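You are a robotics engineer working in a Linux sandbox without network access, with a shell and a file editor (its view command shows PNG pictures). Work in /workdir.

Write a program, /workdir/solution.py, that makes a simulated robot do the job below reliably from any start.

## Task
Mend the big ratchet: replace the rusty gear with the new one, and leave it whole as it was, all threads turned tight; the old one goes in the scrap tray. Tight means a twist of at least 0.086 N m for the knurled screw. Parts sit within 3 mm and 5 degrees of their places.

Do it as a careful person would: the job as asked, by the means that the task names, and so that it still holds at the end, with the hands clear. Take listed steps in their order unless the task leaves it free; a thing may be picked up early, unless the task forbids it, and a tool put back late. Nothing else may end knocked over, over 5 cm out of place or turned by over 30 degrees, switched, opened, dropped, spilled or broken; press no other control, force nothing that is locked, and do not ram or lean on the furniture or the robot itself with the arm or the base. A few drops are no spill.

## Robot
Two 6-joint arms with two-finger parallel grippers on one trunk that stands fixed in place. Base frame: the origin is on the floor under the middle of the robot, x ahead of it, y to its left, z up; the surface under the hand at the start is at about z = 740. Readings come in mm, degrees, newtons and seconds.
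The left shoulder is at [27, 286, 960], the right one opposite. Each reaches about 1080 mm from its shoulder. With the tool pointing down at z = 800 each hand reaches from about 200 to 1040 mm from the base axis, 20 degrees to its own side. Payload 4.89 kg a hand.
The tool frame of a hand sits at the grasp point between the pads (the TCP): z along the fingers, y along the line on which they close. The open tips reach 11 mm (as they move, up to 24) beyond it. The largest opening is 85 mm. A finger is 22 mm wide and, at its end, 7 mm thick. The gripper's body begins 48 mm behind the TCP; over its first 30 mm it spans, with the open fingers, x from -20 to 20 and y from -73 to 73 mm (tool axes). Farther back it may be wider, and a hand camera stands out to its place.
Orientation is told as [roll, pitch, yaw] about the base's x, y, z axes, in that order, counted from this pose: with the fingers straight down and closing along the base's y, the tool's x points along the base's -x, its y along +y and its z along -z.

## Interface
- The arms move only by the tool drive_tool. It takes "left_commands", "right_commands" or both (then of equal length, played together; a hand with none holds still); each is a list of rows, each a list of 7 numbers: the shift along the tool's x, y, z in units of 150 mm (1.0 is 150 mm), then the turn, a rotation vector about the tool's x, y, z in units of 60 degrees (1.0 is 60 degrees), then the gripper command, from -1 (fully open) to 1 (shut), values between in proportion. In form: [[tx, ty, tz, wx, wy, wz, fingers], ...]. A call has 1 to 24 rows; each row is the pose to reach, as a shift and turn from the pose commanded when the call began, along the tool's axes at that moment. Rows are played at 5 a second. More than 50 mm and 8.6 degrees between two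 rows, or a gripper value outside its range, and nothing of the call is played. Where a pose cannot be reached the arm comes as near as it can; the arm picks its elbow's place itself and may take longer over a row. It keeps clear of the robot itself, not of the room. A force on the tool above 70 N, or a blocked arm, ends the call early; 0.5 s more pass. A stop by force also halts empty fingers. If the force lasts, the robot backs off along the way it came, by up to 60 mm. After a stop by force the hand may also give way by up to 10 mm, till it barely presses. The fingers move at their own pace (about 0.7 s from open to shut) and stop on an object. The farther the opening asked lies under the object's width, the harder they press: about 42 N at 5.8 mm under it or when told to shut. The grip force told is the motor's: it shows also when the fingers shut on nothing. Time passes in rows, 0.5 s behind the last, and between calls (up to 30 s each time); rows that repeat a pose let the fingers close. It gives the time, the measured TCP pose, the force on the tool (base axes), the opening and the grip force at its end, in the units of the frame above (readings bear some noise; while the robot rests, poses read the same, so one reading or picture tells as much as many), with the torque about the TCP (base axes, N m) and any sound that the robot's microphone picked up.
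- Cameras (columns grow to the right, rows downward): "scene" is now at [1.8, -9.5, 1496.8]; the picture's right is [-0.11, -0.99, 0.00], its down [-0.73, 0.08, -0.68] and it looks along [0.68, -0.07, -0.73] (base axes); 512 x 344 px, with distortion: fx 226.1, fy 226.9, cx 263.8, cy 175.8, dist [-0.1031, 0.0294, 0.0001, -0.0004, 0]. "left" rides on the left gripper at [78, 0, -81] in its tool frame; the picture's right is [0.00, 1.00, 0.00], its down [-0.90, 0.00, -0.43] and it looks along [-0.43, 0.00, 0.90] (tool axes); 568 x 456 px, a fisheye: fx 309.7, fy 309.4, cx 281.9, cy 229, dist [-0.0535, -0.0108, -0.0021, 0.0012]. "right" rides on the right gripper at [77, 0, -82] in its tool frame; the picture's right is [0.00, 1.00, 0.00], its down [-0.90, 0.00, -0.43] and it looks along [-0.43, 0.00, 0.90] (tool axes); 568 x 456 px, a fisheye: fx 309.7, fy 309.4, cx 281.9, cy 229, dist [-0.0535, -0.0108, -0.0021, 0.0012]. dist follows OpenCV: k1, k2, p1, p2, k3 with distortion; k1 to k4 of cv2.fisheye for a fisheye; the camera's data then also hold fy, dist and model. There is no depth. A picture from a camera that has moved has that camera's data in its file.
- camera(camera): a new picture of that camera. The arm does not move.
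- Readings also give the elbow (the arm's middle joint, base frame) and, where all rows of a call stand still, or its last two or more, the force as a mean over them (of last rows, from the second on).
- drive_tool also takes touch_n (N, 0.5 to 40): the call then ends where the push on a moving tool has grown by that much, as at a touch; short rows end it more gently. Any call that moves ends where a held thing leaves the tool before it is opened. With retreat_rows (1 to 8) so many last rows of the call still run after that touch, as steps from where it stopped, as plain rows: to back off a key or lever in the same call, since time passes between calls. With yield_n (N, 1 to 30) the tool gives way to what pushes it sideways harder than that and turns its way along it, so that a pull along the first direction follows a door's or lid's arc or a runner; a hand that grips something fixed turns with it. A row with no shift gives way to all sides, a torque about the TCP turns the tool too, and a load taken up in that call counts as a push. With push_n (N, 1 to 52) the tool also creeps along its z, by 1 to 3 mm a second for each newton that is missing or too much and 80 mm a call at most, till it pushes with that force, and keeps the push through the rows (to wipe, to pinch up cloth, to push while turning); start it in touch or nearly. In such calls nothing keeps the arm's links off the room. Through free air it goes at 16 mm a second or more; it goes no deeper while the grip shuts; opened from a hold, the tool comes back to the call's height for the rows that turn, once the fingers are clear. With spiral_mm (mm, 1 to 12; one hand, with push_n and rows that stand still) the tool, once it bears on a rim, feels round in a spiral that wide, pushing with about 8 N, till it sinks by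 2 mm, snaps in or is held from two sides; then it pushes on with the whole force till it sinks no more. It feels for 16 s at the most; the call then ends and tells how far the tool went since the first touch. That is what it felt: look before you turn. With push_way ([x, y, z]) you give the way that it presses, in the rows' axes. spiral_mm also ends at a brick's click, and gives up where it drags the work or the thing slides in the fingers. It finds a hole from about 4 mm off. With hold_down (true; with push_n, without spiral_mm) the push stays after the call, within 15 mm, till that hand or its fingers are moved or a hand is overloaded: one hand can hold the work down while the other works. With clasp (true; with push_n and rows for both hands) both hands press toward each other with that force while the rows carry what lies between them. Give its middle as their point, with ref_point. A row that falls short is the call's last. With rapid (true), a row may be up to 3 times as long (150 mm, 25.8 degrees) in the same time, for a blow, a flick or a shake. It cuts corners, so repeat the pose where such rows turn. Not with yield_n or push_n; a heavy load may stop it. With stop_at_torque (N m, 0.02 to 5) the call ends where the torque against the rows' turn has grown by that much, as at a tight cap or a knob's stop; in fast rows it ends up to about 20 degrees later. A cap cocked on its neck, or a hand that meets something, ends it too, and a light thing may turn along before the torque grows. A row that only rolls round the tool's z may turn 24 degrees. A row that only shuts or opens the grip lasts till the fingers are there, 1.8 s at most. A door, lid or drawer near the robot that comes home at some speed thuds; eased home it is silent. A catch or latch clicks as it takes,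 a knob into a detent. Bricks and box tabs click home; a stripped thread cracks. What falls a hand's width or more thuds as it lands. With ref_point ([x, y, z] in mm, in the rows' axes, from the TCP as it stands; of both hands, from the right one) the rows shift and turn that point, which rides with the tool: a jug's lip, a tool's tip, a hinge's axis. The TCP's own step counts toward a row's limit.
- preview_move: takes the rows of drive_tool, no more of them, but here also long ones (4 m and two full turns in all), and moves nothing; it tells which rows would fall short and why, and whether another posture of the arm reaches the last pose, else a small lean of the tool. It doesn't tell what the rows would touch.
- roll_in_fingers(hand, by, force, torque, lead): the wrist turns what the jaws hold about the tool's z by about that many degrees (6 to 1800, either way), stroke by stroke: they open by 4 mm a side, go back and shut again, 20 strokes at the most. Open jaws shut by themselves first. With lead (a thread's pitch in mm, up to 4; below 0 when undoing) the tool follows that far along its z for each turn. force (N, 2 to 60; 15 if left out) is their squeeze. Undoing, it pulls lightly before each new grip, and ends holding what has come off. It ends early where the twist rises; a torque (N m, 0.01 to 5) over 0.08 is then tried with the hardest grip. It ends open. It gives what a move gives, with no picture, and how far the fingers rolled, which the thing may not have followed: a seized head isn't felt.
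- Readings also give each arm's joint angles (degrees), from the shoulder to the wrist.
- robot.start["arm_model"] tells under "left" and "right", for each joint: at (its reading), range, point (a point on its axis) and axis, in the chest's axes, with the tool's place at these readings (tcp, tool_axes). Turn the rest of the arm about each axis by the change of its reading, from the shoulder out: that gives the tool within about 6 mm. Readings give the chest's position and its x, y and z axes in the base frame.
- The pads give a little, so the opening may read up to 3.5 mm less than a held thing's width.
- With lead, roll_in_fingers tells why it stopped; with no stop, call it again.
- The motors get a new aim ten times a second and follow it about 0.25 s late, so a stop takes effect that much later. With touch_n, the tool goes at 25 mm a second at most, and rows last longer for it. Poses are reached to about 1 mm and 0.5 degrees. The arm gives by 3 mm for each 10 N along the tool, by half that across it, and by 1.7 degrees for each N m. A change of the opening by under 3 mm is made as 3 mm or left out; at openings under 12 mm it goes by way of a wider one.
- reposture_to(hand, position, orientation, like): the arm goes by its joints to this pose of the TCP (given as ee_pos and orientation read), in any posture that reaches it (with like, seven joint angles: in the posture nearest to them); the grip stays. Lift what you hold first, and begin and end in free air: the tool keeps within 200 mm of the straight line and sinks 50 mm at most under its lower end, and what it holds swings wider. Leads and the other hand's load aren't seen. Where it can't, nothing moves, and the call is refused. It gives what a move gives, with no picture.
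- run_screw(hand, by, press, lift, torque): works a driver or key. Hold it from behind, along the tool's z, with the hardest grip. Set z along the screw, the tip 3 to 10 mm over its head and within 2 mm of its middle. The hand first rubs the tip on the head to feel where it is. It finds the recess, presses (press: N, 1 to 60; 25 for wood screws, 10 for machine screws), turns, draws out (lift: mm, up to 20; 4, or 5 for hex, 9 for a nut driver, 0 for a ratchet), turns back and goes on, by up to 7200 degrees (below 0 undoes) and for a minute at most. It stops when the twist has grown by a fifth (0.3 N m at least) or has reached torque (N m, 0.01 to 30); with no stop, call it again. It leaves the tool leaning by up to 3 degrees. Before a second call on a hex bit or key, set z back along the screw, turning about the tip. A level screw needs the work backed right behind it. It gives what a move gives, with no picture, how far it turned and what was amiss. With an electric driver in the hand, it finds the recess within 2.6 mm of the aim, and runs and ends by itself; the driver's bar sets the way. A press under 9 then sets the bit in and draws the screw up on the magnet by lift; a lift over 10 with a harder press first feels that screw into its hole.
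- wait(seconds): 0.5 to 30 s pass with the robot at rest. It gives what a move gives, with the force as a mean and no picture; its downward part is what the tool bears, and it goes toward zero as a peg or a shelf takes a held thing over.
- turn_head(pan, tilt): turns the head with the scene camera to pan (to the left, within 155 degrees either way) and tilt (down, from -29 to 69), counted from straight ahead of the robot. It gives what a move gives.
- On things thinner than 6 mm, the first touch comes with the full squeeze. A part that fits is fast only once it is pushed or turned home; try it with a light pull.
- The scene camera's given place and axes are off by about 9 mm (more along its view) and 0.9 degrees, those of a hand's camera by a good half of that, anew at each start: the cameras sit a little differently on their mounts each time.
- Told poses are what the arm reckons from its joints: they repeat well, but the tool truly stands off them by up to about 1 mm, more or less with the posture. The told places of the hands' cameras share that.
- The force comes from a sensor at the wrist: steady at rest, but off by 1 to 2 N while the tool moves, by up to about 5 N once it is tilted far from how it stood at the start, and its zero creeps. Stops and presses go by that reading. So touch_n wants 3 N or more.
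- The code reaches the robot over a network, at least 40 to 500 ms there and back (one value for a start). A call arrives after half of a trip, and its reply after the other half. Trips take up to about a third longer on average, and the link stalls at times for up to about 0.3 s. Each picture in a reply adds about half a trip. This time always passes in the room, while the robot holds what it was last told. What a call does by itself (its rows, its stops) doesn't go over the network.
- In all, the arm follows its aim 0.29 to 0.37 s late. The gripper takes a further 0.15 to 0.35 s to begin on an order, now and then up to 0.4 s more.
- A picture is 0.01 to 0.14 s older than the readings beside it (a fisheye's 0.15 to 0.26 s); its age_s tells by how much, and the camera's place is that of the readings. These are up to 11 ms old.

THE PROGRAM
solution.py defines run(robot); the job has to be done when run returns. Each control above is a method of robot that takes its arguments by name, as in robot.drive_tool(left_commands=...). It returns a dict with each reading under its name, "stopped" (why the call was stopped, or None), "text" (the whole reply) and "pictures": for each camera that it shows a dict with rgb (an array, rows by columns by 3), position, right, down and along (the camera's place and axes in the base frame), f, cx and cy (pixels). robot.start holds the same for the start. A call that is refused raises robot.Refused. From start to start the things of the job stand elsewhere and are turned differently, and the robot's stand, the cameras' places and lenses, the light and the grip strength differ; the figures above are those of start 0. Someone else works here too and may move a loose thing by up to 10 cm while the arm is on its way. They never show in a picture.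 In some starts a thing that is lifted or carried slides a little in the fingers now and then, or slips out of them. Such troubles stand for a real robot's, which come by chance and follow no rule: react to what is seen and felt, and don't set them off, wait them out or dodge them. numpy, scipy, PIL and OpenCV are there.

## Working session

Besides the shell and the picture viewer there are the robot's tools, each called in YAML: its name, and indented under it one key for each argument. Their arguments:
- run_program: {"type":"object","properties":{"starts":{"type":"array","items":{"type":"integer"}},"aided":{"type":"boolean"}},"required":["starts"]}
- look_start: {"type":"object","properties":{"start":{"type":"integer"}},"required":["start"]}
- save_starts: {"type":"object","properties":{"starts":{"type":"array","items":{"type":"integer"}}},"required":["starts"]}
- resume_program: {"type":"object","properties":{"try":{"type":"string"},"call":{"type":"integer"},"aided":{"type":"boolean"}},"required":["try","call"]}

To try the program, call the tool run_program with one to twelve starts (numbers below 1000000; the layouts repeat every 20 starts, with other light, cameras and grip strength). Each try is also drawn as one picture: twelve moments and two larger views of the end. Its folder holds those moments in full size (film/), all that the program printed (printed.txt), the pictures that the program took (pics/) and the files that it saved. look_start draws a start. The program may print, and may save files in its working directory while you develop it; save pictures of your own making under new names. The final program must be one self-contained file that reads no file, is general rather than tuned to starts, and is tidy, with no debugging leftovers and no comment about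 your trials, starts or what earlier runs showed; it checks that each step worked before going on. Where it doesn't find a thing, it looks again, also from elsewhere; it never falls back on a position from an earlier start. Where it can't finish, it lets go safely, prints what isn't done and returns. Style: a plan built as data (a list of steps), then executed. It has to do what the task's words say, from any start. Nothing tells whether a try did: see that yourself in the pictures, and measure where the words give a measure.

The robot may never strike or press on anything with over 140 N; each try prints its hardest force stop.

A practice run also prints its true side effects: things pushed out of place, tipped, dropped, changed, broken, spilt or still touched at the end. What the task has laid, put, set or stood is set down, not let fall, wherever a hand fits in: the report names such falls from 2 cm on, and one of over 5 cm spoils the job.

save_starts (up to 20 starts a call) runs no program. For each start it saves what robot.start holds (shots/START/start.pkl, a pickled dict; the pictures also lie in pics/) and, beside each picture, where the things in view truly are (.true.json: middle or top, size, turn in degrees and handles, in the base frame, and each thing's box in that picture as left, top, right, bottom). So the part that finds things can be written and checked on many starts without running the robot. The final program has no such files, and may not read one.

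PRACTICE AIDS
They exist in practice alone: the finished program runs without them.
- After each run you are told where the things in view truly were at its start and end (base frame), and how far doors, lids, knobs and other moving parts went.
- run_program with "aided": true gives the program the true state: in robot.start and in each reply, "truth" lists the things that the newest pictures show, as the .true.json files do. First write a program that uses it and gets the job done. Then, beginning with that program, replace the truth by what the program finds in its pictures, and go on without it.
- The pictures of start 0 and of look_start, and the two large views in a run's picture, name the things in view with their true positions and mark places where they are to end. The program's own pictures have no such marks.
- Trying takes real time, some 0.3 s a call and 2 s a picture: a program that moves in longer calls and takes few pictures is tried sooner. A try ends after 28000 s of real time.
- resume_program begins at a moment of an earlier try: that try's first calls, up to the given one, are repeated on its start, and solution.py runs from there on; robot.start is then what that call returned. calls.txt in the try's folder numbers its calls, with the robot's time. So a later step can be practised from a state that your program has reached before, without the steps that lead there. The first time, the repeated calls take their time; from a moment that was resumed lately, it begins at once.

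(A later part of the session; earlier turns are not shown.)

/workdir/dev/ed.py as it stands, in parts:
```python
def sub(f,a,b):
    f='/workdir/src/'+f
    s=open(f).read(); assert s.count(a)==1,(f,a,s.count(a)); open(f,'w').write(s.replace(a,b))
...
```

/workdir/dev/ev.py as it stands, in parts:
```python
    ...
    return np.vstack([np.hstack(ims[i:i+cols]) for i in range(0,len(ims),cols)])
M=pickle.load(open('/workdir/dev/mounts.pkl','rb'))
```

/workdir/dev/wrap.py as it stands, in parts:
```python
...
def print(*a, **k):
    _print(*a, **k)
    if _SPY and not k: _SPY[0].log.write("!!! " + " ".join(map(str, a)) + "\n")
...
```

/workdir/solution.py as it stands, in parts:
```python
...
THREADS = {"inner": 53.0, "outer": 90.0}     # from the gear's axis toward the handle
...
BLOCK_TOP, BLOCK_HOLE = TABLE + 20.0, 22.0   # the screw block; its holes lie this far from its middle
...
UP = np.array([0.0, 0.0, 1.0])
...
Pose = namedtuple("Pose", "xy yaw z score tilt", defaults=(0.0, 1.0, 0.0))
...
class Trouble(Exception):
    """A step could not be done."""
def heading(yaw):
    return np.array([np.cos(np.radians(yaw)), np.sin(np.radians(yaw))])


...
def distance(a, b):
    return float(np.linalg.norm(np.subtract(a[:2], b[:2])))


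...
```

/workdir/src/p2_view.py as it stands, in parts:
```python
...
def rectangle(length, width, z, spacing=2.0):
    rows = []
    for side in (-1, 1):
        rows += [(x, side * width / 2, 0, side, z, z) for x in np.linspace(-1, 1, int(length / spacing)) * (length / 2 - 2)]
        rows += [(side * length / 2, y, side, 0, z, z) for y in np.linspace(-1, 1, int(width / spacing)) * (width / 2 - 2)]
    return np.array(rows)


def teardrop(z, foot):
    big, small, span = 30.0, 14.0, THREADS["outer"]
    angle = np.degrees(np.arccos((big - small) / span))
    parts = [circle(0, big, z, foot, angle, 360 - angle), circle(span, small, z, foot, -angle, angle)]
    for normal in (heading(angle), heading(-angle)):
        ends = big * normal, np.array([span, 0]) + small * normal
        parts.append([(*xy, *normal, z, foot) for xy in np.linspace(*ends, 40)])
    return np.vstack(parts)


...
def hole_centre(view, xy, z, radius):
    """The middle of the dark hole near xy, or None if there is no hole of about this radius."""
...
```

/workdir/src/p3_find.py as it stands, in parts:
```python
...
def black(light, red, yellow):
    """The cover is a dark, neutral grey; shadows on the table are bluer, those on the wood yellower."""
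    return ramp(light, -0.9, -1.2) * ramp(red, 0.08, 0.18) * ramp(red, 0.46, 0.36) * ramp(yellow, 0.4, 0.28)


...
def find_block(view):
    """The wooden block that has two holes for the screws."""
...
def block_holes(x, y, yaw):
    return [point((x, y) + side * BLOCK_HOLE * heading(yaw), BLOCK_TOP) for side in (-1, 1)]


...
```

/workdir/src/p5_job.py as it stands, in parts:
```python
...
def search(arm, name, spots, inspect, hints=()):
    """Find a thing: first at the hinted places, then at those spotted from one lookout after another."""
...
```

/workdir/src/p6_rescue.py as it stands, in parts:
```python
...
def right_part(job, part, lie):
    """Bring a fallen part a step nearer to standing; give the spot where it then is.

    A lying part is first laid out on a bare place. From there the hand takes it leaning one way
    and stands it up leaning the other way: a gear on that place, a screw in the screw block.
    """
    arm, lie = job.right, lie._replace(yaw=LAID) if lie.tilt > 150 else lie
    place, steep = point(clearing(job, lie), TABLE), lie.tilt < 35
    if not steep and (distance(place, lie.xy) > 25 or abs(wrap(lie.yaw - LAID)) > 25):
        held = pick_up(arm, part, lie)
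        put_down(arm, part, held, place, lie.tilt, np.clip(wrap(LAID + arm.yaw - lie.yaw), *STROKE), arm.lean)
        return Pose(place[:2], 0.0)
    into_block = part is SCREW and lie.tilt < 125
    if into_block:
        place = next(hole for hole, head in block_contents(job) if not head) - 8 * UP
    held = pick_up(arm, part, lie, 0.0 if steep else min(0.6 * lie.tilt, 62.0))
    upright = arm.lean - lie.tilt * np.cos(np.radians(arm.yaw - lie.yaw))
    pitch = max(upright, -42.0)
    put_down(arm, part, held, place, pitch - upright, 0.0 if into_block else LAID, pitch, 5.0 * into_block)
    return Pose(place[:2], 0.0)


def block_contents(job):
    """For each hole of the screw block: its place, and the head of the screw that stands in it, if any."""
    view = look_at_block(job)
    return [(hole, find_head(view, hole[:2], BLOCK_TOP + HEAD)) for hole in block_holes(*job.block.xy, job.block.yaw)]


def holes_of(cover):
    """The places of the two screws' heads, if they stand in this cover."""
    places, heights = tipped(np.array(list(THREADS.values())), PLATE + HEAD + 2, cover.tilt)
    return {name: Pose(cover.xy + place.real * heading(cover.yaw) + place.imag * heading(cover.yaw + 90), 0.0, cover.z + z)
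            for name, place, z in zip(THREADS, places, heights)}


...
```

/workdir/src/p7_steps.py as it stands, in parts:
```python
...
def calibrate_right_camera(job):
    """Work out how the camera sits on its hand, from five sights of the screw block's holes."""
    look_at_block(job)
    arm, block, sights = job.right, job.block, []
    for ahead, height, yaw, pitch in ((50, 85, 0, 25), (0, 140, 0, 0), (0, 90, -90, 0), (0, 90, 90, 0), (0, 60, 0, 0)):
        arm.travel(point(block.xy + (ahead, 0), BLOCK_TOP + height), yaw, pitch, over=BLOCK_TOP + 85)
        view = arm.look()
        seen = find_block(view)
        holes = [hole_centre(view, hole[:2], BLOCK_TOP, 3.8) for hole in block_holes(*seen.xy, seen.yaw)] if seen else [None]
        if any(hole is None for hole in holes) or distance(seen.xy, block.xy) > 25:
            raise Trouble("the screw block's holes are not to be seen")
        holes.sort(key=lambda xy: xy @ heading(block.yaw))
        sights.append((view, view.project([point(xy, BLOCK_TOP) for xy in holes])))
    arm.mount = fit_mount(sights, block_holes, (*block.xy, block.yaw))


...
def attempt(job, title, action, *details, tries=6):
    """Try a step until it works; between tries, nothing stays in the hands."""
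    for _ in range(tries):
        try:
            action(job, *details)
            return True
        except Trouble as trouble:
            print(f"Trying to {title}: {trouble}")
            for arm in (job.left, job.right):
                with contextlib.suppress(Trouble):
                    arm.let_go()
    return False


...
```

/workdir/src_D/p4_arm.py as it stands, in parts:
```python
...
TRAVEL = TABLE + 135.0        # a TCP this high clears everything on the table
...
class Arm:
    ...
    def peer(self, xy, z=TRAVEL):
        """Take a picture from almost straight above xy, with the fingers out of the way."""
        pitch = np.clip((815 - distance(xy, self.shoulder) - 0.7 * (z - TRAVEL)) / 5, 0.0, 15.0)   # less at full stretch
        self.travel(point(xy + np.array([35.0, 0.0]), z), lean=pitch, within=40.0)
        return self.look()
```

```bash
cd /workdir; for s in 40 52 41 47 48 55; do echo == $s; grep 'tighten_screw' runs/030_start$s/log.txt | grep -v 'regrip\|reach' | sed -E 's/^([0-9]+) .* r ([0-9]+)(\{[^}]*\})? p\[[^]]*, ([0-9.]+)\] o\[[^]]*, (-?[0-9.]+)\].* T(-?[0-9.]+) op.*/\5:\6/' | tr '\n' ' '; echo; done
```

```text
== 40
-120.4:0.01 -120.1:0.01 -120.1:0.01 -120.2:0.03 -120.4:0.03 -119.8:0.03 123.4:-0.02 107.7:0.19 99.8:0.21 91.7:0.24 83.5:0.05 75.7:0.18 67.8:0.2 59.6:0.14 59.5:0.03 -120.4:0.04 -120.1:0.03 -120.4:0.03 -120.5:0.02 -120.4:0.01 122.0:0.07 106.2:0.03 98.3:0.03 90.3:0.02 82.4:0.03 74.3:0.03 66.3:0.03 58.2:0.05 -10.0:0.0 -15.5:0.13 -23.8:0.1 -31.4:0.24 -39.2:0.22 -47.8:0.03 -55.6:0.2 -63.5:0.22 -63.6:0.02 
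== 52
-120.1:0.0 -119.8:0.02 -120.0:0.01 -120.0:0.0 -120.0:0.01 -90.8:-0.05 -15.9:0.19 -24.0:0.15 -32.0:0.11 -39.9:0.18 -48.2:0.12 -56.1:0.16 -63.8:0.19 -63.9:0.0 -119.9:0.01 -120.5:0.0 -120.3:0.01 69.8:0.01 54.2:0.01 46.2:0.02 38.2:0.01 30.2:0.01 22.1:0.02 14.5:0.01 6.2:0.01 -120.6:0.03 -119.9:0.03 51.2:-0.09 35.7:0.21 27.6:0.1 19.3:0.11 11.3:0.17 3.3:0.13 -4.6:0.12 -12.4:0.19 -12.9:0.02 
== 41
-120.1:0.03 -120.0:0.02 -119.7:0.02 -119.5:0.02 -119.8:0.02 -104.4:-0.03 -15.2:0.17 -23.3:0.21 -31.2:0.13 -39.1:0.17 -47.6:0.08 -55.3:0.15 -63.3:0.17 -63.6:0.0 -119.6:0.02 -120.1:0.02 -120.1:0.01 -119.7:0.0 -120.1:0.01 -46.6:-0.08 -15.6:0.2 -23.6:0.13 -31.8:0.1 -39.6:0.23 -47.7:0.13 -55.6:0.2 -63.5:0.19 -64.1:0.01 
== 47
-119.6:0.01 -119.8:0.0 -120.6:0.0 -119.9:0.0 -120.3:0.0 -101.9:-0.12 -15.7:0.21 -23.3:0.25 -31.5:0.24 -39.7:0.17 -47.6:0.2 -55.5:0.26 -63.8:0.17 -63.9:0.0 -120.2:0.02 -120.2:0.0 -120.0:0.0 -120.1:0.0 -16.1:-0.07 -15.3:0.25 -23.5:0.12 -31.5:0.23 -39.3:0.28 -47.3:0.17 -55.5:0.15 -63.1:0.26 -63.8:-0.02 
== 48
-119.7:0.01 -119.7:0.0 -120.2:0.0 -120.5:0.01 -120.4:0.0 32.6:-0.07 17.2:0.22 9.1:0.23 0.9:0.17 -7.2:0.16 -15.2:0.18 -23.1:0.22 -31.4:0.15 -31.4:-0.02 -120.0:0.0 -120.2:0.01 51.7:-0.01 35.8:0.0 27.7:0.01 19.8:0.0 11.8:0.0 3.7:0.0 -4.5:0.0 -12.3:0.01 -120.6:0.0 97.1:0.0 81.1:0.0 73.2:0.0 65.4:0.0 57.2:0.0 49.2:0.0 41.3:0.0 33.2:0.01 -119.7:-0.02 -89.7:-0.01 -15.6:0.14 -23.6:0.18 -31.4:0.21 -39.4:0.24 -47.6:0.08 -55.5:0.19 -63.4:0.24 -64.0:-0.02 
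== 55
-120.0:0.01 -120.5:0.02 -120.1:0.03 -120.3:0.02 -120.1:0.02 -100.3:-0.1 -15.5:0.18 -23.3:0.21 -31.7:0.06 -39.5:0.17 -47.3:0.23 -55.5:0.18 -63.4:0.13 -63.7:0.0 -120.1:0.02 -119.9:0.01 -120.0:0.01 -119.9:0.01 -119.8:0.02 -64.4:-0.06 -15.5:0.17 -23.4:0.13 -31.4:0.2 -39.5:0.14 -47.6:0.12 -55.3:0.21 -63.5:0.16 -63.6:0.0 
```

```bash
cd /workdir; cat src/p[0-9]_*.py > /tmp/s.py; awk 'length>120' /tmp/s.py | wc -l; awk 'length>125 {print FILENAME": "FNR": "length}' /tmp/s.py; python3 - <<'E'
import re,ast
s=open('/tmp/s.py').read()
t=ast.parse(s)
names=set()
for n in ast.walk(t):
    if isinstance(n,(ast.FunctionDef,ast.ClassDef)): names.add(n.name)
    if isinstance(n,ast.Name) and isinstance(n.ctx,ast.Store): names.add(n.id)
    if isinstance(n,ast.Attribute) and isinstance(n.ctx,ast.Store): names.add(n.attr)
for n in sorted(names):
    if len(re.findall(r'\b%s\b'%n,s))<2: print("once",n)
E
```

```text
9
/tmp/s.py: 268: 126
once run
```

```bash
cd /workdir; cat > dev/tw.py <<'E'
import glob,re,numpy as np
res=[]
for f in sorted(glob.glob('/workdir/runs/0[12]*/log.txt')+glob.glob('/workdir/runs/03*/log.txt')):
    L=[l for l in open(f) if re.match(r'\d+ ',l) and 'tighten_screw' in l]
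    i=0
    T=lambda l: float(re.search(r' T(-?[\d.]+) op',l).group(1))
    while i<len(L):
        if 'stop_at_torque' in L[i] and 'torque' in L[i].split(' op')[-1]:
            j=i+1
            while j<len(L) and 'regrip' in L[j]: j+=1
            if j+7<=len(L) and all(re.search(r' tighten_screw r \d+ p',l) for l in L[j:j+7]):
                idle=T(L[j-1]); tw=[T(l)-idle for l in L[j:j+7]]
                g=float(re.search(r' op[\d.]+/([\d.]+)',L[j]).group(1))
                res.append((max(tw),np.median(tw),idle,g,f.split('/')[-2]))
        i+=1
res.sort()
print(len(res))
for r in res:
    if 0.03<r[0]<0.17: print("%.2f %.2f idle %.2f grip %.0f %s"%r)
print(np.percentile([r[3] for r in res],[0,10,50,100]))
print(np.percentile([r[0] for r in res if r[0]>0.086],[0,5,50,100]))
E
python3 dev/tw.py; grep -l -i 'crack' runs/*/log.txt | head
```

```text
73
0.03 0.01 idle 0.02 grip 34 030_start40
0.03 0.01 idle 0.02 grip 40 027_start42
0.14 0.12 idle 0.01 grip 31 019_start25
0.16 0.10 idle 0.04 grip 38 019_start23
0.16 0.10 idle 0.06 grip 33 029_start55
0.16 0.13 idle 0.03 grip 34 023_start73
0.16 0.13 idle 0.03 grip 35 019_start30
0.17 0.10 idle 0.05 grip 31 019_start16
0.17 0.15 idle 0.01 grip 33 023_start63
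[30.6  32.92 36.9  44.6 ]
[0.14 0.16 0.21 0.28]
```

```bash
cd /workdir; cp -r src src_E; for f in src/p*.py; do awk -v f=$f 'length>120 {print f": "FNR": "$0}' $f; done; grep -n 'plan.black\|tail.black\|\.black\b\|\.warm\|\.table\b\|\.tray\b' src/*.py | grep -v 'job.tray'
```

```text
src/p2_view.py: 132:         rows += [(x, side * width / 2, 0, side, z, z) for x in np.linspace(-1, 1, int(length / spacing)) * (length / 2 - 2)]
src/p2_view.py: 133:         rows += [(side * length / 2, y, side, 0, z, z) for y in np.linspace(-1, 1, int(width / spacing)) * (width / 2 - 2)]
src/p2_view.py: 194:     own = [[(*1.02 * radius * heading(angle), end) for end in ends for angle in range(0, 360, 30)] for *ends, radius in shape]
src/p2_view.py: 221:     """The best six figures and their mark: guesses are bettered by ever smaller random steps, the worse ones dropped."""
src/p2_view.py: 289:     """The camera's mount that best explains the sights: pictures, and the pixels at which they show marks(*unknowns)."""
src/p4_arm.py: 74:         way = np.array([*(self.pos if place is None else place), self.yaw if yaw is None else yaw, self.lean, 0]) - self.pose
src/p4_arm.py: 154:         pitch = np.clip((815 - distance(xy, self.shoulder) - 0.7 * (z - TRAVEL)) / 5, 0.0, 15.0)   # less at full stretch
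src/p6_rescue.py: 100:     return {name: Pose(cover.xy + place.real * heading(cover.yaw) + place.imag * heading(cover.yaw + 90), 0.0, cover.z + z)
src/p7_steps.py: 32:         holes = [hole_centre(view, hole[:2], BLOCK_TOP, 3.8) for hole in block_holes(*seen.xy, seen.yaw)] if seen else [None]
src/p2_view.py:96:        self.tray = self.seen & (yellow > 1.0) & (red < 0.75)
src/p2_view.py:97:        self.warm = self.seen & (red > 0.23) & (red < 0.7) & (yellow > 0.29) & (yellow < 1.3)     # wood or brass
src/p2_view.py:98:        self.black = self.seen & (self.light < -1.45) & (yellow < 0.5)
src/p2_view.py:99:        self.table = self.seen & (red + yellow < 0.14) & (self.light > -1.3) & (self.light < 0.38)
src/p3_find.py:77:        if tail.black.any():
src/p3_find.py:78:            guess = Pose(spot.xy, bearing(tail.xy[tail.black].mean(0) - spot.xy), BODY_TOP)
src/p3_find.py:104:    for patch in plan.blobs(ndimage.binary_fill_holes(plan.warm), 2300, 6500, clean=7):
src/p3_find.py:118:    for patch in plan.blobs(ndimage.binary_fill_holes(ndimage.binary_closing(plan.tray, iterations=2)), 9000, 26000):
src/p3_find.py:128:    return head if head and Map(view, head.xy, z, 4, 1.0).warm.mean() > 0.6 else None
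src/p5_job.py:16:        self.ratchet = self.cover = self.tray = self.block = None
src/p6_rescue.py:21:    bare = ndimage.binary_closing(plan.table, iterations=2) | (np.linalg.norm(plan.xy - lie.xy, axis=-1) < 60)
```

```bash
cd /workdir; cat > /tmp/e.py <<'E'
import sys; sys.path.insert(0,'/workdir/dev')
from ed import *
import os; os.chdir('/workdir')
def sub(f,a,b):
    s=open('/workdir/src/'+f).read(); assert s.count(a)==1,(f,a,s.count(a)); open('/workdir/src/'+f,'w').write(s.replace(a,b))
sub('p2_view.py','''    rows = []
    for side in (-1, 1):
        rows += [(x, side * width / 2, 0, side, z, z) for x in np.linspace(-1, 1, int(length / spacing)) * (length / 2 - 2)]
        rows += [(side * length / 2, y, side, 0, z, z) for y in np.linspace(-1, 1, int(width / spacing)) * (width / 2 - 2)]
''','''    xs, ys = (np.linspace(-1, 1, int(size / spacing)) * (size / 2 - 2) for size in (length, width))
    rows = []
    for side in (-1, 1):
        rows += [(x, side * width / 2, 0, side, z, z) for x in xs]
        rows += [(side * length / 2, y, side, 0, z, z) for y in ys]
''')
sub('p2_view.py','''    own = [[(*1.02 * radius * heading(angle), end) for end in ends for angle in range(0, 360, 30)] for *ends, radius in shape]
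''','''    own = [[(*1.02 * radius * heading(angle), end) for end in ends for angle in range(0, 360, 30)]
           for *ends, radius in shape]
''')
sub('p2_view.py','''"""The best six figures and their mark: guesses are bettered by ever smaller random steps, the worse ones dropped."""''',
 '''"""The best pose (six figures) and its mark: the best guesses are bettered by ever smaller random steps."""''')
sub('p2_view.py','''"""The camera's mount that best explains the sights: pictures, and the pixels at which they show marks(*unknowns)."""''',
 '''"""The camera's mount that best explains the sights: pictures, with the pixels that show marks(*unknowns)."""''')
sub('p2_view.py','self.black = self.seen','self.dark = self.seen')
sub('p3_find.py','if tail.black.any()','if tail.dark.any()')
sub('p3_find.py','tail.xy[tail.black]','tail.xy[tail.dark]')
sub('p4_arm.py','''        way = np.array([*(self.pos if place is None else place), self.yaw if yaw is None else yaw, self.lean, 0]) - self.pose
''','''        place, yaw = self.pos if place is None else place, self.yaw if yaw is None else yaw
        way = np.array([*place, yaw, self.lean, 0]) - self.pose
''')
sub('p4_arm.py','''        """Take a picture from almost straight above xy, with the fingers out of the way."""
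        pitch = np.clip((815 - distance(xy, self.shoulder) - 0.7 * (z - TRAVEL)) / 5, 0.0, 15.0)   # less at full stretch
''','''        """Take a picture from almost straight above xy; the hand leans its fingers away as far as reach allows."""
        pitch = np.clip((815 - distance(xy, self.shoulder) - 0.7 * (z - TRAVEL)) / 5, 0.0, 15.0)
''')
sub('p6_rescue.py','''    return {name: Pose(cover.xy + place.real * heading(cover.yaw) + place.imag * heading(cover.yaw + 90), 0.0, cover.z + z)
            for name, place, z in zip(THREADS, places, heights)}
''','''    places = places * np.exp(1j * np.radians(cover.yaw))
    return {name: Pose(cover.xy + (place.real, place.imag), 0.0, cover.z + z)
            for name, place, z in zip(THREADS, places, heights)}
''')
sub('p6_rescue.py','''        place = next(hole for hole, head in block_contents(job) if not head) - 8 * UP
''','''        place = free_hole(job) - 8 * UP
''')
sub('p6_rescue.py','''def holes_of(cover):''','''def free_hole(job):
    for hole, head in block_contents(job):
        if not head:
            return hole
    raise Trouble("the screw block has no free hole")


def holes_of(cover):''')
sub('p7_steps.py','''        seen = find_block(view)
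        holes = [hole_centre(view, hole[:2], BLOCK_TOP, 3.8) for hole in block_holes(*seen.xy, seen.yaw)] if seen else [None]
        if any(hole is None for hole in holes) or distance(seen.xy, block.xy) > 25:
            raise Trouble("the screw block's holes are not to be seen")
''','''        seen = find_block(view)
        if not seen or distance(seen.xy, block.xy) > 25:
            raise Trouble("the screw block is no longer where it was seen")
        holes = [hole_centre(view, hole[:2], BLOCK_TOP, 3.8) for hole in block_holes(*seen.xy, seen.yaw)]
        if any(hole is None for hole in holes):
            raise Trouble("the screw block's holes are not to be seen")
''')
sub('p7_steps.py','''        except Trouble as trouble:
            print(f"Trying to {title}: {trouble}")''','''        except (Trouble, ValueError, cv2.error) as trouble:
            print(f"Trying to {title}: {trouble}")''')
sub('p2_view.py','''def teardrop(z, foot):
''','''def teardrop(z, foot):
    """The cover's outline: a big round end, a small one, and the straight edges between them."""
''')
E
python3 /tmp/e.py; dev/build.sh; awk 'length>120' solution.py
```

```text
1261 solution.py
```

run_program:
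  starts: [104,105,106,107,108,109,110,111,112,113,114,115]

```text
start 104: the program ran to its end; ended at 804 s after 425 calls; force stops 0; side effects: none; picture: runs/031_start104/film.png
truly, at the start (base frame, mm): new gear middle [579.0, -32.0, 771.0], turned 129.0 degrees; ratchet cover middle [680.0, -77.0, 797.0], turned -90.0 degrees; knurled screw middle [680.0, -93.0, 796.0], turned -90.0 degrees; knurled screw middle [680.0, -130.0, 796.0], turned -90.0 degrees; rusty gear middle [680.0, -40.0, 794.0], turned -90.0 degrees; scrap top [698.0, 127.0, 744.0], turned -92.0 degrees; screw block middle [565.0, -290.0, 750.0], turned -90.0 degrees; scrap tray middle [698.0, 127.0, 756.0], turned -92.0 degrees; gear block middle [555.0, -170.0, 746.0], turned -90.0 degrees; leaflet middle [921.0, -196.0, 873.0], turned -90.0 degrees
truly, at the end (base frame, mm): new gear middle [680.0, -40.0, 795.0], turned 90.0 degrees; ratchet cover middle [680.0, -76.0, 797.0], turned -90.0 degrees; knurled screw middle [680.0, -93.0, 796.0], turned -168.0 degrees; knurled screw middle [680.0, -130.0, 796.0], turned -108.0 degrees; rusty gear middle [698.0, 128.0, 775.0], turned -90.0 degrees; scrap top [698.0, 127.0, 744.0], turned -92.0 degrees; screw block middle [565.0, -290.0, 750.0], turned -90.0 degrees; gear block middle [555.0, -170.0, 746.0], turned -90.0 degrees; scrap tray middle [698.0, 127.0, 756.0], turned -92.0 degrees
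The ratchet is mended, and the rusty gear is in the scrap tray.

start 105: the program ran to its end; ended at 676 s after 400 calls; force stops 0; side effects: none; picture: runs/031_start105/film.png
truly, at the start (base frame, mm): new gear middle [711.0, -86.0, 771.0], turned 60.0 degrees; ratchet cover middle [630.0, -27.0, 797.0], turned -90.0 degrees; knurled screw middle [630.0, -43.0, 796.0], turned -90.0 degrees; knurled screw middle [630.0, -80.0, 796.0], turned -90.0 degrees; rusty gear middle [630.0, 10.0, 794.0], turned -90.0 degrees; scrap top [691.0, 235.0, 744.0], turned -94.0 degrees; scrap tray middle [691.0, 235.0, 756.0], turned -94.0 degrees; screw block middle [515.0, -240.0, 750.0], turned -90.0 degrees; leaflet middle [860.0, -102.0, 873.0], turned -91.0 degrees; gear block middle [505.0, -120.0, 746.0], turned -90.0 degrees
truly, at the end (base frame, mm): new gear middle [630.0, 10.0, 795.0], turned 91.0 degrees; ratchet cover middle [630.0, -28.0, 797.0], turned -90.0 degrees; knurled screw middle [630.0, -43.0, 796.0], turned -168.0 degrees; knurled screw middle [630.0, -80.0, 796.0], turned -165.0 degrees; rusty gear middle [692.0, 234.0, 775.0], turned -90.0 degrees; scrap top [691.0, 235.0, 744.0], turned -94.0 degrees; screw block middle [515.0, -240.0, 750.0], turned -90.0 degrees; scrap tray middle [691.0, 235.0, 756.0], turned -94.0 degrees; gear block middle [505.0, -120.0, 746.0], turned -90.0 degrees
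The ratchet is mended, and the rusty gear is in the scrap tray.

start 106: the program ran to its end; ended at 641 s after 408 calls; force stops 0; side effects: none; picture: runs/031_start106/film.png
truly, at the start (base frame, mm): new gear middle [709.0, -50.0, 771.0], turned -128.0 degrees; ratchet cover middle [630.0, 73.0, 797.0], turned -90.0 degrees; knurled screw middle [630.0, 57.0, 796.0], turned -90.0 degrees; knurled screw middle [630.0, 20.0, 796.0], turned -90.0 degrees; rusty gear middle [630.0, 110.0, 794.0], turned -90.0 degrees; scrap top [642.0, 264.0, 744.0], turned -94.0 degrees; scrap tray middle [642.0, 264.0, 756.0], turned -94.0 degrees; screw block middle [515.0, -140.0, 750.0], turned -90.0 degrees; gear block middle [505.0, -20.0, 746.0], turned -90.0 degrees; leaflet middle [879.0, 30.0, 873.0], turned -92.0 degrees
truly, at the end (base frame, mm): new gear middle [630.0, 110.0, 795.0], turned -90.0 degrees; ratchet cover middle [630.0, 73.0, 797.0], turned -90.0 degrees; knurled screw middle [630.0, 57.0, 796.0], turned -166.0 degrees; knurled screw middle [630.0, 20.0, 796.0], turned -169.0 degrees; rusty gear middle [643.0, 267.0, 775.0], turned -90.0 degrees; scrap top [642.0, 264.0, 744.0], turned -94.0 degrees; scrap tray middle [642.0, 264.0, 756.0], turned -94.0 degrees; screw block middle [515.0, -140.0, 750.0], turned -90.0 degrees
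The ratchet is mended, and the rusty gear is in the scrap tray.

start 107: the program ran to its end; ended at 721 s after 446 calls; force stops 0; side effects: none; picture: runs/031_start107/film.png
truly, at the start (base frame, mm): new gear middle [516.0, 37.0, 771.0], turned -81.0 degrees; ratchet cover middle [630.0, 23.0, 797.0], turned -90.0 degrees; knurled screw middle [630.0, 7.0, 796.0], turned -90.0 degrees; knurled screw middle [630.0, -30.0, 796.0], turned -90.0 degrees; rusty gear middle [630.0, 60.0, 794.0], turned -90.0 degrees; scrap top [576.0, 247.0, 744.0], turned -65.0 degrees; screw block middle [515.0, -190.0, 750.0], turned -90.0 degrees; scrap tray middle [576.0, 247.0, 756.0], turned -65.0 degrees; gear block middle [505.0, -70.0, 746.0], turned -90.0 degrees; leaflet middle [808.0, 13.0, 873.0], turned -93.0 degrees
truly, at the end (base frame, mm): new gear middle [630.0, 60.0, 795.0], turned -90.0 degrees; ratchet cover middle [630.0, 23.0, 797.0], turned -91.0 degrees; knurled screw middle [630.0, 7.0, 796.0], turned -170.0 degrees; knurled screw middle [630.0, -30.0, 796.0], turned -169.0 degrees; rusty gear middle [577.0, 247.0, 775.0], turned -90.0 degrees; scrap top [576.0, 247.0, 744.0], turned -65.0 degrees; scrap tray middle [576.0, 247.0, 756.0], turned -65.0 degrees; screw block middle [515.0, -190.0, 750.0], turned -90.0 degrees; gear block middle [505.0, -70.0, 746.0], turned -90.0 degrees
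Trying to take off the cover: something holds it down
The ratchet is mended, and the rusty gear is in the scrap tray.

start 108: the program ran to its end; ended at 674 s after 404 calls; force stops 0; side effects: none; picture: runs/031_start108/film.png
truly, at the start (base frame, mm): new gear middle [571.0, -31.0, 771.0], turned -36.0 degrees; ratchet cover middle [730.0, -27.0, 797.0], turned -90.0 degrees; knurled screw middle [730.0, -43.0, 796.0], turned -90.0 degrees; knurled screw middle [730.0, -80.0, 796.0], turned -90.0 degrees; rusty gear middle [730.0, 10.0, 794.0], turned -90.0 degrees; scrap top [711.0, 227.0, 744.0], turned -72.0 degrees; scrap tray middle [711.0, 227.0, 756.0], turned -72.0 degrees; screw block middle [615.0, -240.0, 750.0], turned -90.0 degrees; gear block middle [605.0, -120.0, 746.0], turned -90.0 degrees
truly, at the end (base frame, mm): new gear middle [730.0, 10.0, 795.0], turned -1.0 degrees; ratchet cover middle [730.0, -27.0, 797.0], turned -90.0 degrees; knurled screw middle [730.0, -43.0, 796.0], turned -171.0 degrees; knurled screw middle [730.0, -80.0, 796.0], turned -96.0 degrees; rusty gear middle [712.0, 228.0, 775.0], turned -90.0 degrees; scrap top [711.0, 227.0, 744.0], turned -72.0 degrees; screw block middle [615.0, -240.0, 750.0], turned -90.0 degrees; scrap tray middle [711.0, 227.0, 756.0], turned -72.0 degrees; gear block middle [605.0, -120.0, 746.0], turned -90.0 degrees
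The ratchet is mended, and the rusty gear is in the scrap tray.

start 109: the program ran to its end; ended at 722 s after 397 calls; force stops 0; side effects: none; picture: runs/031_start109/film.png
truly, at the start (base frame, mm): new gear middle [565.0, 16.0, 771.0], turned 13.0 degrees; ratchet cover middle [730.0, -27.0, 797.0], turned -90.0 degrees; knurled screw middle [730.0, -43.0, 796.0], turned -90.0 degrees; knurled screw middle [730.0, -80.0, 796.0], turned -90.0 degrees; rusty gear middle [730.0, 10.0, 794.0], turned -90.0 degrees; scrap top [713.0, 243.0, 744.0], turned -123.0 degrees; screw block middle [615.0, -240.0, 750.0], turned -90.0 degrees; gear block middle [605.0, -120.0, 746.0], turned -90.0 degrees; scrap tray middle [713.0, 243.0, 756.0], turned -123.0 degrees; leaflet middle [950.0, -42.0, 873.0], turned -83.0 degrees
truly, at the end (base frame, mm): new gear middle [730.0, 10.0, 795.0], turned 0.0 degrees; ratchet cover middle [730.0, -27.0, 797.0], turned -90.0 degrees; knurled screw middle [730.0, -43.0, 796.0], turned -169.0 degrees; knurled screw middle [730.0, -80.0, 796.0], turned -169.0 degrees; rusty gear middle [713.0, 244.0, 775.0], turned -90.0 degrees; scrap top [713.0, 243.0, 744.0], turned -123.0 degrees; screw block middle [615.0, -240.0, 750.0], turned -90.0 degrees; scrap tray middle [713.0, 243.0, 756.0], turned -123.0 degrees; gear block middle [605.0, -120.0, 746.0], turned -90.0 degrees
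The ratchet is mended, and the rusty gear is in the scrap tray.

start 110: the program ran to its end; ended at 833 s after 401 calls; force stops 0; side effects: none; picture: runs/031_start110/film.png
truly, at the start (base frame, mm): new gear middle [714.0, -142.0, 771.0], turned -35.0 degrees; ratchet cover middle [630.0, -77.0, 797.0], turned -90.0 degrees; knurled screw middle [630.0, -93.0, 796.0], turned -90.0 degrees; knurled screw middle [630.0, -130.0, 796.0], turned -90.0 degrees; rusty gear middle [630.0, -40.0, 794.0], turned -90.0 degrees; scrap top [655.0, 191.0, 744.0], turned -125.0 degrees; screw block middle [515.0, -290.0, 750.0], turned -90.0 degrees; scrap tray middle [655.0, 191.0, 756.0], turned -125.0 degrees; gear block middle [505.0, -170.0, 746.0], turned -90.0 degrees; leaflet middle [886.0, -139.0, 873.0], turned -91.0 degrees
truly, at the end (base frame, mm): new gear middle [630.0, -40.0, 794.0], turned -1.0 degrees; ratchet cover middle [630.0, -78.0, 797.0], turned -90.0 degrees; knurled screw middle [630.0, -93.0, 796.0], turned -172.0 degrees; knurled screw middle [630.0, -130.0, 796.0], turned 39.0 degrees; rusty gear middle [656.0, 193.0, 775.0], turned -90.0 degrees; scrap top [655.0, 191.0, 744.0], turned -125.0 degrees; screw block middle [515.0, -290.0, 750.0], turned -90.0 degrees; gear block middle [505.0, -170.0, 746.0], turned -90.0 degrees; scrap tray middle [655.0, 191.0, 756.0], turned -125.0 degrees
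The ratchet is mended, and the rusty gear is in the scrap tray.

start 111: the program ran to its end; ended at 717 s after 425 calls; force stops 0; side effects: none; picture: runs/031_start111/film.png
truly, at the start (base frame, mm): new gear middle [470.0, -58.0, 771.0], turned -131.0 degrees; ratchet cover middle [730.0, 23.0, 797.0], turned -90.0 degrees; knurled screw middle [730.0, 7.0, 796.0], turned -90.0 degrees; knurled screw middle [730.0, -30.0, 796.0], turned -90.0 degrees; rusty gear middle [730.0, 60.0, 794.0], turned -90.0 degrees; scrap top [735.0, 244.0, 744.0], turned -99.0 degrees; scrap tray middle [735.0, 244.0, 756.0], turned -99.0 degrees; screw block middle [615.0, -190.0, 750.0], turned -90.0 degrees; gear block middle [605.0, -70.0, 746.0], turned -90.0 degrees
truly, at the end (base frame, mm): new gear middle [730.0, 60.0, 794.0], turned -88.0 degrees; ratchet cover middle [730.0, 23.0, 797.0], turned -90.0 degrees; knurled screw middle [730.0, 7.0, 796.0], turned -166.0 degrees; knurled screw middle [730.0, -30.0, 796.0], turned -166.0 degrees; rusty gear middle [735.0, 244.0, 775.0], turned -90.0 degrees; scrap top [735.0, 244.0, 744.0], turned -99.0 degrees; screw block middle [615.0, -190.0, 750.0], turned -90.0 degrees; scrap tray middle [735.0, 244.0, 756.0], turned -99.0 degrees; gear block middle [605.0, -70.0, 746.0], turned -90.0 degrees
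The ratchet is mended, and the rusty gear is in the scrap tray.

start 112: the program ran to its end; ended at 694 s after 425 calls; force stops 0; side effects: none; picture: runs/031_start112/film.png
truly, at the start (base frame, mm): new gear middle [512.0, -26.0, 771.0], turned -171.0 degrees; ratchet cover middle [730.0, -27.0, 797.0], turned -90.0 degrees; knurled screw middle [730.0, -43.0, 796.0], turned -90.0 degrees; knurled screw middle [730.0, -80.0, 796.0], turned -90.0 degrees; rusty gear middle [730.0, 10.0, 794.0], turned -90.0 degrees; scrap top [745.0, 234.0, 744.0], turned -53.0 degrees; scrap tray middle [745.0, 234.0, 756.0], turned -53.0 degrees; screw block middle [615.0, -240.0, 750.0], turned -90.0 degrees; gear block middle [605.0, -120.0, 746.0], turned -90.0 degrees
truly, at the end (base frame, mm): new gear middle [730.0, 10.0, 795.0], turned -180.0 degrees; ratchet cover middle [730.0, -26.0, 797.0], turned -90.0 degrees; knurled screw middle [730.0, -43.0, 796.0], turned -166.0 degrees; knurled screw middle [730.0, -80.0, 796.0], turned -154.0 degrees; rusty gear middle [745.0, 234.0, 775.0], turned -90.0 degrees; scrap top [745.0, 234.0, 744.0], turned -53.0 degrees; screw block middle [615.0, -240.0, 750.0], turned -90.0 degrees; scrap tray middle [745.0, 234.0, 756.0], turned -53.0 degrees; gear block middle [605.0, -120.0, 746.0], turned -90.0 degrees
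Trying to put on the cover: it slipped out of the fingers
The ratchet is mended, and the rusty gear is in the scrap tray.

start 113: the program ran to its end; ended at 725 s after 405 calls; force stops 0; side effects: none; picture: runs/031_start113/film.png
truly, at the start (base frame, mm): new gear middle [607.0, 2.0, 771.0], turned 83.0 degrees; ratchet cover middle [730.0, -27.0, 797.0], turned -90.0 degrees; knurled screw middle [730.0, -43.0, 796.0], turned -90.0 degrees; knurled screw middle [730.0, -80.0, 796.0], turned -90.0 degrees; rusty gear middle [730.0, 10.0, 794.0], turned -90.0 degrees; scrap top [734.0, 216.0, 744.0], turned -95.0 degrees; screw block middle [615.0, -240.0, 750.0], turned -90.0 degrees; gear block middle [605.0, -120.0, 746.0], turned -90.0 degrees; scrap tray middle [734.0, 216.0, 756.0], turned -95.0 degrees
truly, at the end (base frame, mm): new gear middle [730.0, 10.0, 794.0], turned 90.0 degrees; ratchet cover middle [730.0, -28.0, 797.0], turned -90.0 degrees; knurled screw middle [730.0, -43.0, 796.0], turned -170.0 degrees; knurled screw middle [730.0, -80.0, 796.0], turned -172.0 degrees; rusty gear middle [734.0, 216.0, 775.0], turned -90.0 degrees; scrap top [734.0, 216.0, 744.0], turned -95.0 degrees; screw block middle [615.0, -240.0, 750.0], turned -90.0 degrees; scrap tray middle [734.0, 216.0, 756.0], turned -95.0 degrees; gear block middle [605.0, -120.0, 746.0], turned -90.0 degrees
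The ratchet is mended, and the rusty gear is in the scrap tray.

start 114: the program ran to its end; ended at 658 s after 404 calls; force stops 0; side effects: none; picture: runs/031_start114/film.png
truly, at the start (base frame, mm): new gear middle [761.0, 5.0, 771.0], turned 55.0 degrees; ratchet cover middle [680.0, 73.0, 797.0], turned -90.0 degrees; knurled screw middle [680.0, 57.0, 796.0], turned -90.0 degrees; knurled screw middle [680.0, 20.0, 796.0], turned -90.0 degrees; rusty gear middle [680.0, 110.0, 794.0], turned -90.0 degrees; scrap top [651.0, 303.0, 744.0], turned -112.0 degrees; screw block middle [565.0, -140.0, 750.0], turned -90.0 degrees; scrap tray middle [651.0, 303.0, 756.0], turned -112.0 degrees; gear block middle [555.0, -20.0, 746.0], turned -90.0 degrees
truly, at the end (base frame, mm): new gear middle [680.0, 110.0, 795.0], turned 90.0 degrees; ratchet cover middle [680.0, 73.0, 797.0], turned -90.0 degrees; knurled screw middle [680.0, 57.0, 796.0], turned -169.0 degrees; knurled screw middle [680.0, 20.0, 796.0], turned -167.0 degrees; rusty gear middle [652.0, 303.0, 775.0], turned -90.0 degrees; scrap top [651.0, 303.0, 744.0], turned -112.0 degrees; scrap tray middle [651.0, 303.0, 756.0], turned -112.0 degrees; screw block middle [565.0, -140.0, 750.0], turned -90.0 degrees
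The ratchet is mended, and the rusty gear is in the scrap tray.

start 115: the program ran to its end; ended at 785 s after 421 calls; force stops 0; side effects: none; picture: runs/031_start115/film.png
truly, at the start (base frame, mm): new gear middle [665.0, -174.0, 779.0], turned -74.0 degrees; ratchet cover middle [780.0, -77.0, 797.0], turned -90.0 degrees; knurled screw middle [780.0, -93.0, 796.0], turned -90.0 degrees; knurled screw middle [780.0, -130.0, 796.0], turned -90.0 degrees; rusty gear middle [780.0, -40.0, 794.0], turned -90.0 degrees; scrap top [636.0, 10.0, 744.0], turned 91.0 degrees; scrap tray middle [636.0, 10.0, 756.0], turned 91.0 degrees; screw block middle [665.0, -290.0, 750.0], turned -90.0 degrees; gear block middle [665.0, -174.0, 746.0], turned -74.0 degrees
truly, at the end (base frame, mm): new gear middle [780.0, -40.0, 795.0], turned -90.0 degrees; ratchet cover middle [781.0, -77.0, 797.0], turned -90.0 degrees; knurled screw middle [780.0, -93.0, 796.0], turned -166.0 degrees; knurled screw middle [780.0, -130.0, 796.0], turned -167.0 degrees; rusty gear middle [636.0, 12.0, 775.0], turned -90.0 degrees; scrap top [636.0, 10.0, 744.0], turned 91.0 degrees; screw block middle [665.0, -290.0, 750.0], turned -90.0 degrees; gear block middle [665.0, -174.0, 746.0], turned -74.0 degrees
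The ratchet is mended, and the rusty gear is in the scrap tray.
```

```bash
cd /workdir; grep 'start_screw\|tighten_screw' runs/030_start48/log.txt | grep -v 'heads_in\|peer' | sed -E 's/^([0-9]+) [0-9.]+ ([a-z_>]+) r ([0-9a-z]+)(\{[^}]*\})? p\[([^]]*)\] o\[[^]]*, (-?[0-9.]+)\] F\[[^]]*, (-?[0-9.]+)\] T(-?[0-9.]+) op([0-9.]+)\/[0-9.]+ [^[]*/\1 \2 \4 \5 y\6 Fz\7 T\8 op\9 /' | grep '\[s\|stop_at\|push' | cut -c1-210
```

```text
324 start_screw {'push_n': 4.0} 730.3, -40.9, 824.5 y-119.4 Fz3.7 T-0.01 op16.8 [screw1 730 -43 801 y85 t0]
326 start_screw>regrip_screw  727.1, -43.8, 822.6 y161.9 Fz0.6 T-0.14 op28.0 [screw2 730 -80 802 y109 t0]
327 start_screw>regrip_screw  730.6, -42.6, 824.1 y162.1 Fz-0.2 T-0.06 op28.0 [screw2 730 -80 801 y89 t0]
330 start_screw>set_grip  731.6, -43.3, 824.5 y161.9 Fz0.5 T-0.02 op28.0 [screw2 730 -80 801 y91 t0]
342 start_screw>take>set_grip  729.9, -79.1, 824.3 y162.2 Fz0.8 T0.0 op16.8 [screw2 730 -80 801 y90 t0]
343 start_screw {'push_n': 4.0} 729.7, -78.8, 823.8 y-119.8 Fz5.6 T0.01 op16.8 [screw2 730 -80 801 y169 t0]
352 tighten_screw {'stop_at_torque': 0.08} 729.8, -78.8, 821.2 y-119.7 Fz0.9 T0.01 op16.8 [screw2 730 -80 800 y-113 t0]
357 tighten_screw {'stop_at_torque': 0.08} 729.9, -79.0, 822.2 y-119.7 Fz0.5 T0.0 op16.8 [screw2 730 -80 799 y-34 t0]
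358 tighten_screw>regrip_screw>set_grip  729.8, -79.9, 822.2 y-119.9 Fz0.9 T-0.01 op28.0 [screw2 730 -80 799 y-35 t0]
362 tighten_screw {'stop_at_torque': 0.08} 730.0, -78.9, 821.1 y-120.2 Fz0.9 T0.0 op16.8 [screw2 730 -80 798 y42 t0]
367 tighten_screw {'stop_at_torque': 0.08} 729.9, -78.7, 821.2 y-120.5 Fz0.8 T0.01 op16.8 [screw2 730 -80 798 y120 t0]
370 tighten_screw>regrip_screw>take>set_grip  729.8, -79.0, 821.9 y161.8 Fz0.6 T-0.02 op16.8 [screw2 730 -80 798 y121 t0]
371 tighten_screw {'stop_at_torque': 0.08} 729.9, -78.6, 821.2 y-120.4 Fz0.7 T0.0 op16.8 [screw2 730 -80 797 y-162 t0]
374 tighten_screw>regrip_screw>take>set_grip  729.9, -78.9, 822.0 y161.9 Fz0.6 T-0.01 op16.8 [screw2 730 -80 797 y-161 t0]
375 tighten_screw {'stop_at_torque': 0.08} 729.6, -79.1, 821.3 y32.6 Fz1.0 T-0.07 op16.4 [screw2 730 -80 796 y78 t0]
376 tighten_screw>regrip_screw>set_grip  729.6, -79.1, 821.3 y33.2 Fz0.8 T-0.02 op28.0 [screw2 730 -80 796 y79 t0]
380 tighten_screw  730.8, -78.6, 821.6 y17.2 Fz0.7 T0.22 op16.8 [screw2 730 -80 796 y64 t0]
381 tighten_screw  730.5, -78.9, 821.6 y9.1 Fz0.7 T0.23 op16.8 [screw2 730 -80 796 y59 t0]
382 tighten_screw  730.5, -78.8, 821.4 y0.9 Fz0.7 T0.17 op16.8 [screw2 730 -80 796 y58 t0]
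384 tighten_screw  731.0, -79.2, 821.0 y-15.2 Fz-1.9 T0.18 op16.8 [screw2 730 -80 796 y57 t0]
385 tighten_screw  731.0, -79.4, 820.8 y-23.1 Fz-1.8 T0.22 op16.8 [screw2 730 -80 796 y55 t0]
386 tighten_screw  731.0, -79.6, 820.6 y-31.4 Fz-3.7 T0.15 op16.8 [screw2 730 -80 796 y54 t0]
393 tighten_screw {'stop_at_torque': 0.08} 729.9, -41.5, 821.7 y-120.0 Fz1.2 T0.0 op16.8 [screw1 730 -43 800 y163 t0]
398 tighten_screw {'stop_at_torque': 0.08} 730.1, -41.0, 821.9 y-120.2 Fz1.2 T0.01 op16.4 [screw1 730 -43 800 y-119 t0]
403 tighten_screw {'stop_at_torque': 0.08} 727.7, -44.5, 822.3 y51.7 Fz1.3 T-0.01 op16.8 [screw1 730 -43 799 y130 t0]
404 tighten_screw>regrip_screw>set_grip  727.7, -44.5, 822.3 y52.7 Fz1.5 T-0.02 op28.0 [screw1 730 -43 799 y131 t0]
408 tighten_screw  729.6, -42.0, 820.8 y35.8 Fz0.9 T0.0 op16.8 [screw1 730 -43 799 y115 t0]
409 tighten_screw  729.6, -42.0, 820.8 y27.7 Fz1.0 T0.01 op16.8 [screw1 730 -43 799 y107 t0]
410 tighten_screw  729.6, -42.0, 820.8 y19.8 Fz1.0 T0.0 op16.8 [screw1 730 -43 799 y99 t0]
411 tighten_screw  729.6, -42.0, 820.8 y11.8 Fz0.9 T0.0 op16.8 [screw1 730 -43 799 y91 t0]
412 tighten_screw  729.6, -42.0, 820.7 y3.7 Fz1.2 T0.0 op16.8 [screw1 730 -43 799 y83 t0]
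413 tighten_screw  729.6, -42.0, 820.7 y-4.5 Fz0.9 T0.0 op16.8 [screw1 730 -43 799 y75 t0]
414 tighten_screw  729.6, -42.0, 820.7 y-12.3 Fz0.8 T0.01 op16.8 [screw1 730 -43 799 y67 t0]
419 tighten_screw {'stop_at_torque': 0.08} 730.2, -40.6, 822.0 y-120.6 Fz0.7 T0.0 op16.8 [screw1 730 -43 798 y145 t0]
424 tighten_screw {'stop_at_torque': 0.08} 730.4, -46.6, 823.0 y97.1 Fz1.2 T0.0 op16.8 [screw1 730 -43 798 y79 t0]
425 tighten_screw>regrip_screw>set_grip  730.4, -46.7, 823.1 y98.1 Fz0.8 T-0.01 op28.4 [screw1 730 -43 798 y80 t0]
429 tighten_screw  729.7, -42.1, 821.4 y81.1 Fz1.0 T0.0 op16.8 [screw1 730 -43 798 y64 t0]
430 tighten_screw  729.6, -42.2, 821.5 y73.2 Fz0.6 T0.0 op16.8 [screw1 730 -43 798 y56 t0]
431 tighten_screw  729.6, -42.1, 821.5 y65.4 Fz1.0 T0.0 op16.8 [screw1 730 -43 798 y48 t0]
432 tighten_screw  729.5, -42.1, 821.5 y57.2 Fz0.7 T0.0 op16.8 [screw1 730 -43 798 y40 t0]
433 tighten_screw  729.5, -42.1, 821.5 y49.2 Fz1.0 T0.0 op16.8 [screw1 730 -43 798 y31 t0]
434 tighten_screw  729.5, -42.0, 821.4 y41.3 Fz1.1 T0.0 op16.8 [screw1 730 -43 798 y23 t0]
435 tighten_screw  729.4, -42.0, 821.4 y33.2 Fz0.5 T0.01 op16.8 [screw1 730 -43 798 y15 t0]
440 tighten_screw {'stop_at_torque': 0.08} 730.5, -40.9, 821.7 y-119.7 Fz0.9 T-0.02 op16.8 [screw1 730 -43 797 y93 t0]
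445 tighten_screw {'stop_at_torque': 0.08} 729.8, -41.4, 821.6 y-89.7 Fz0.5 T-0.01 op16.8 [screw1 730 -43 796 y-143 t0]
446 tighten_screw>regrip_screw>set_grip  729.8, -41.4, 821.7 y-88.0 Fz0.9 T-0.01 op28.4 [screw1 730 -43 796 y-141 t0]
450 tighten_screw  729.8, -41.9, 821.5 y-15.6 Fz0.6 T0.14 op16.8 [screw1 730 -43 796 y-156 t0]
451 tighten_screw  729.8, -41.9, 821.4 y-23.6 Fz0.8 T0.18 op16.8 [screw1 730 -43 796 y-160 t0]
452 tighten_screw  730.1, -42.0, 821.3 y-31.4 Fz0.9 T0.21 op16.8 [screw1 730 -43 796 y-165 t0]
453 tighten_screw  729.7, -41.9, 821.1 y-39.4 Fz1.3 T0.24 op16.8 [screw1 730 -43 796 y-169 t0]
455 tighten_screw  729.7, -42.0, 820.3 y-55.5 Fz-1.2 T0.19 op16.8 [screw1 730 -43 796 y-170 t0]
```

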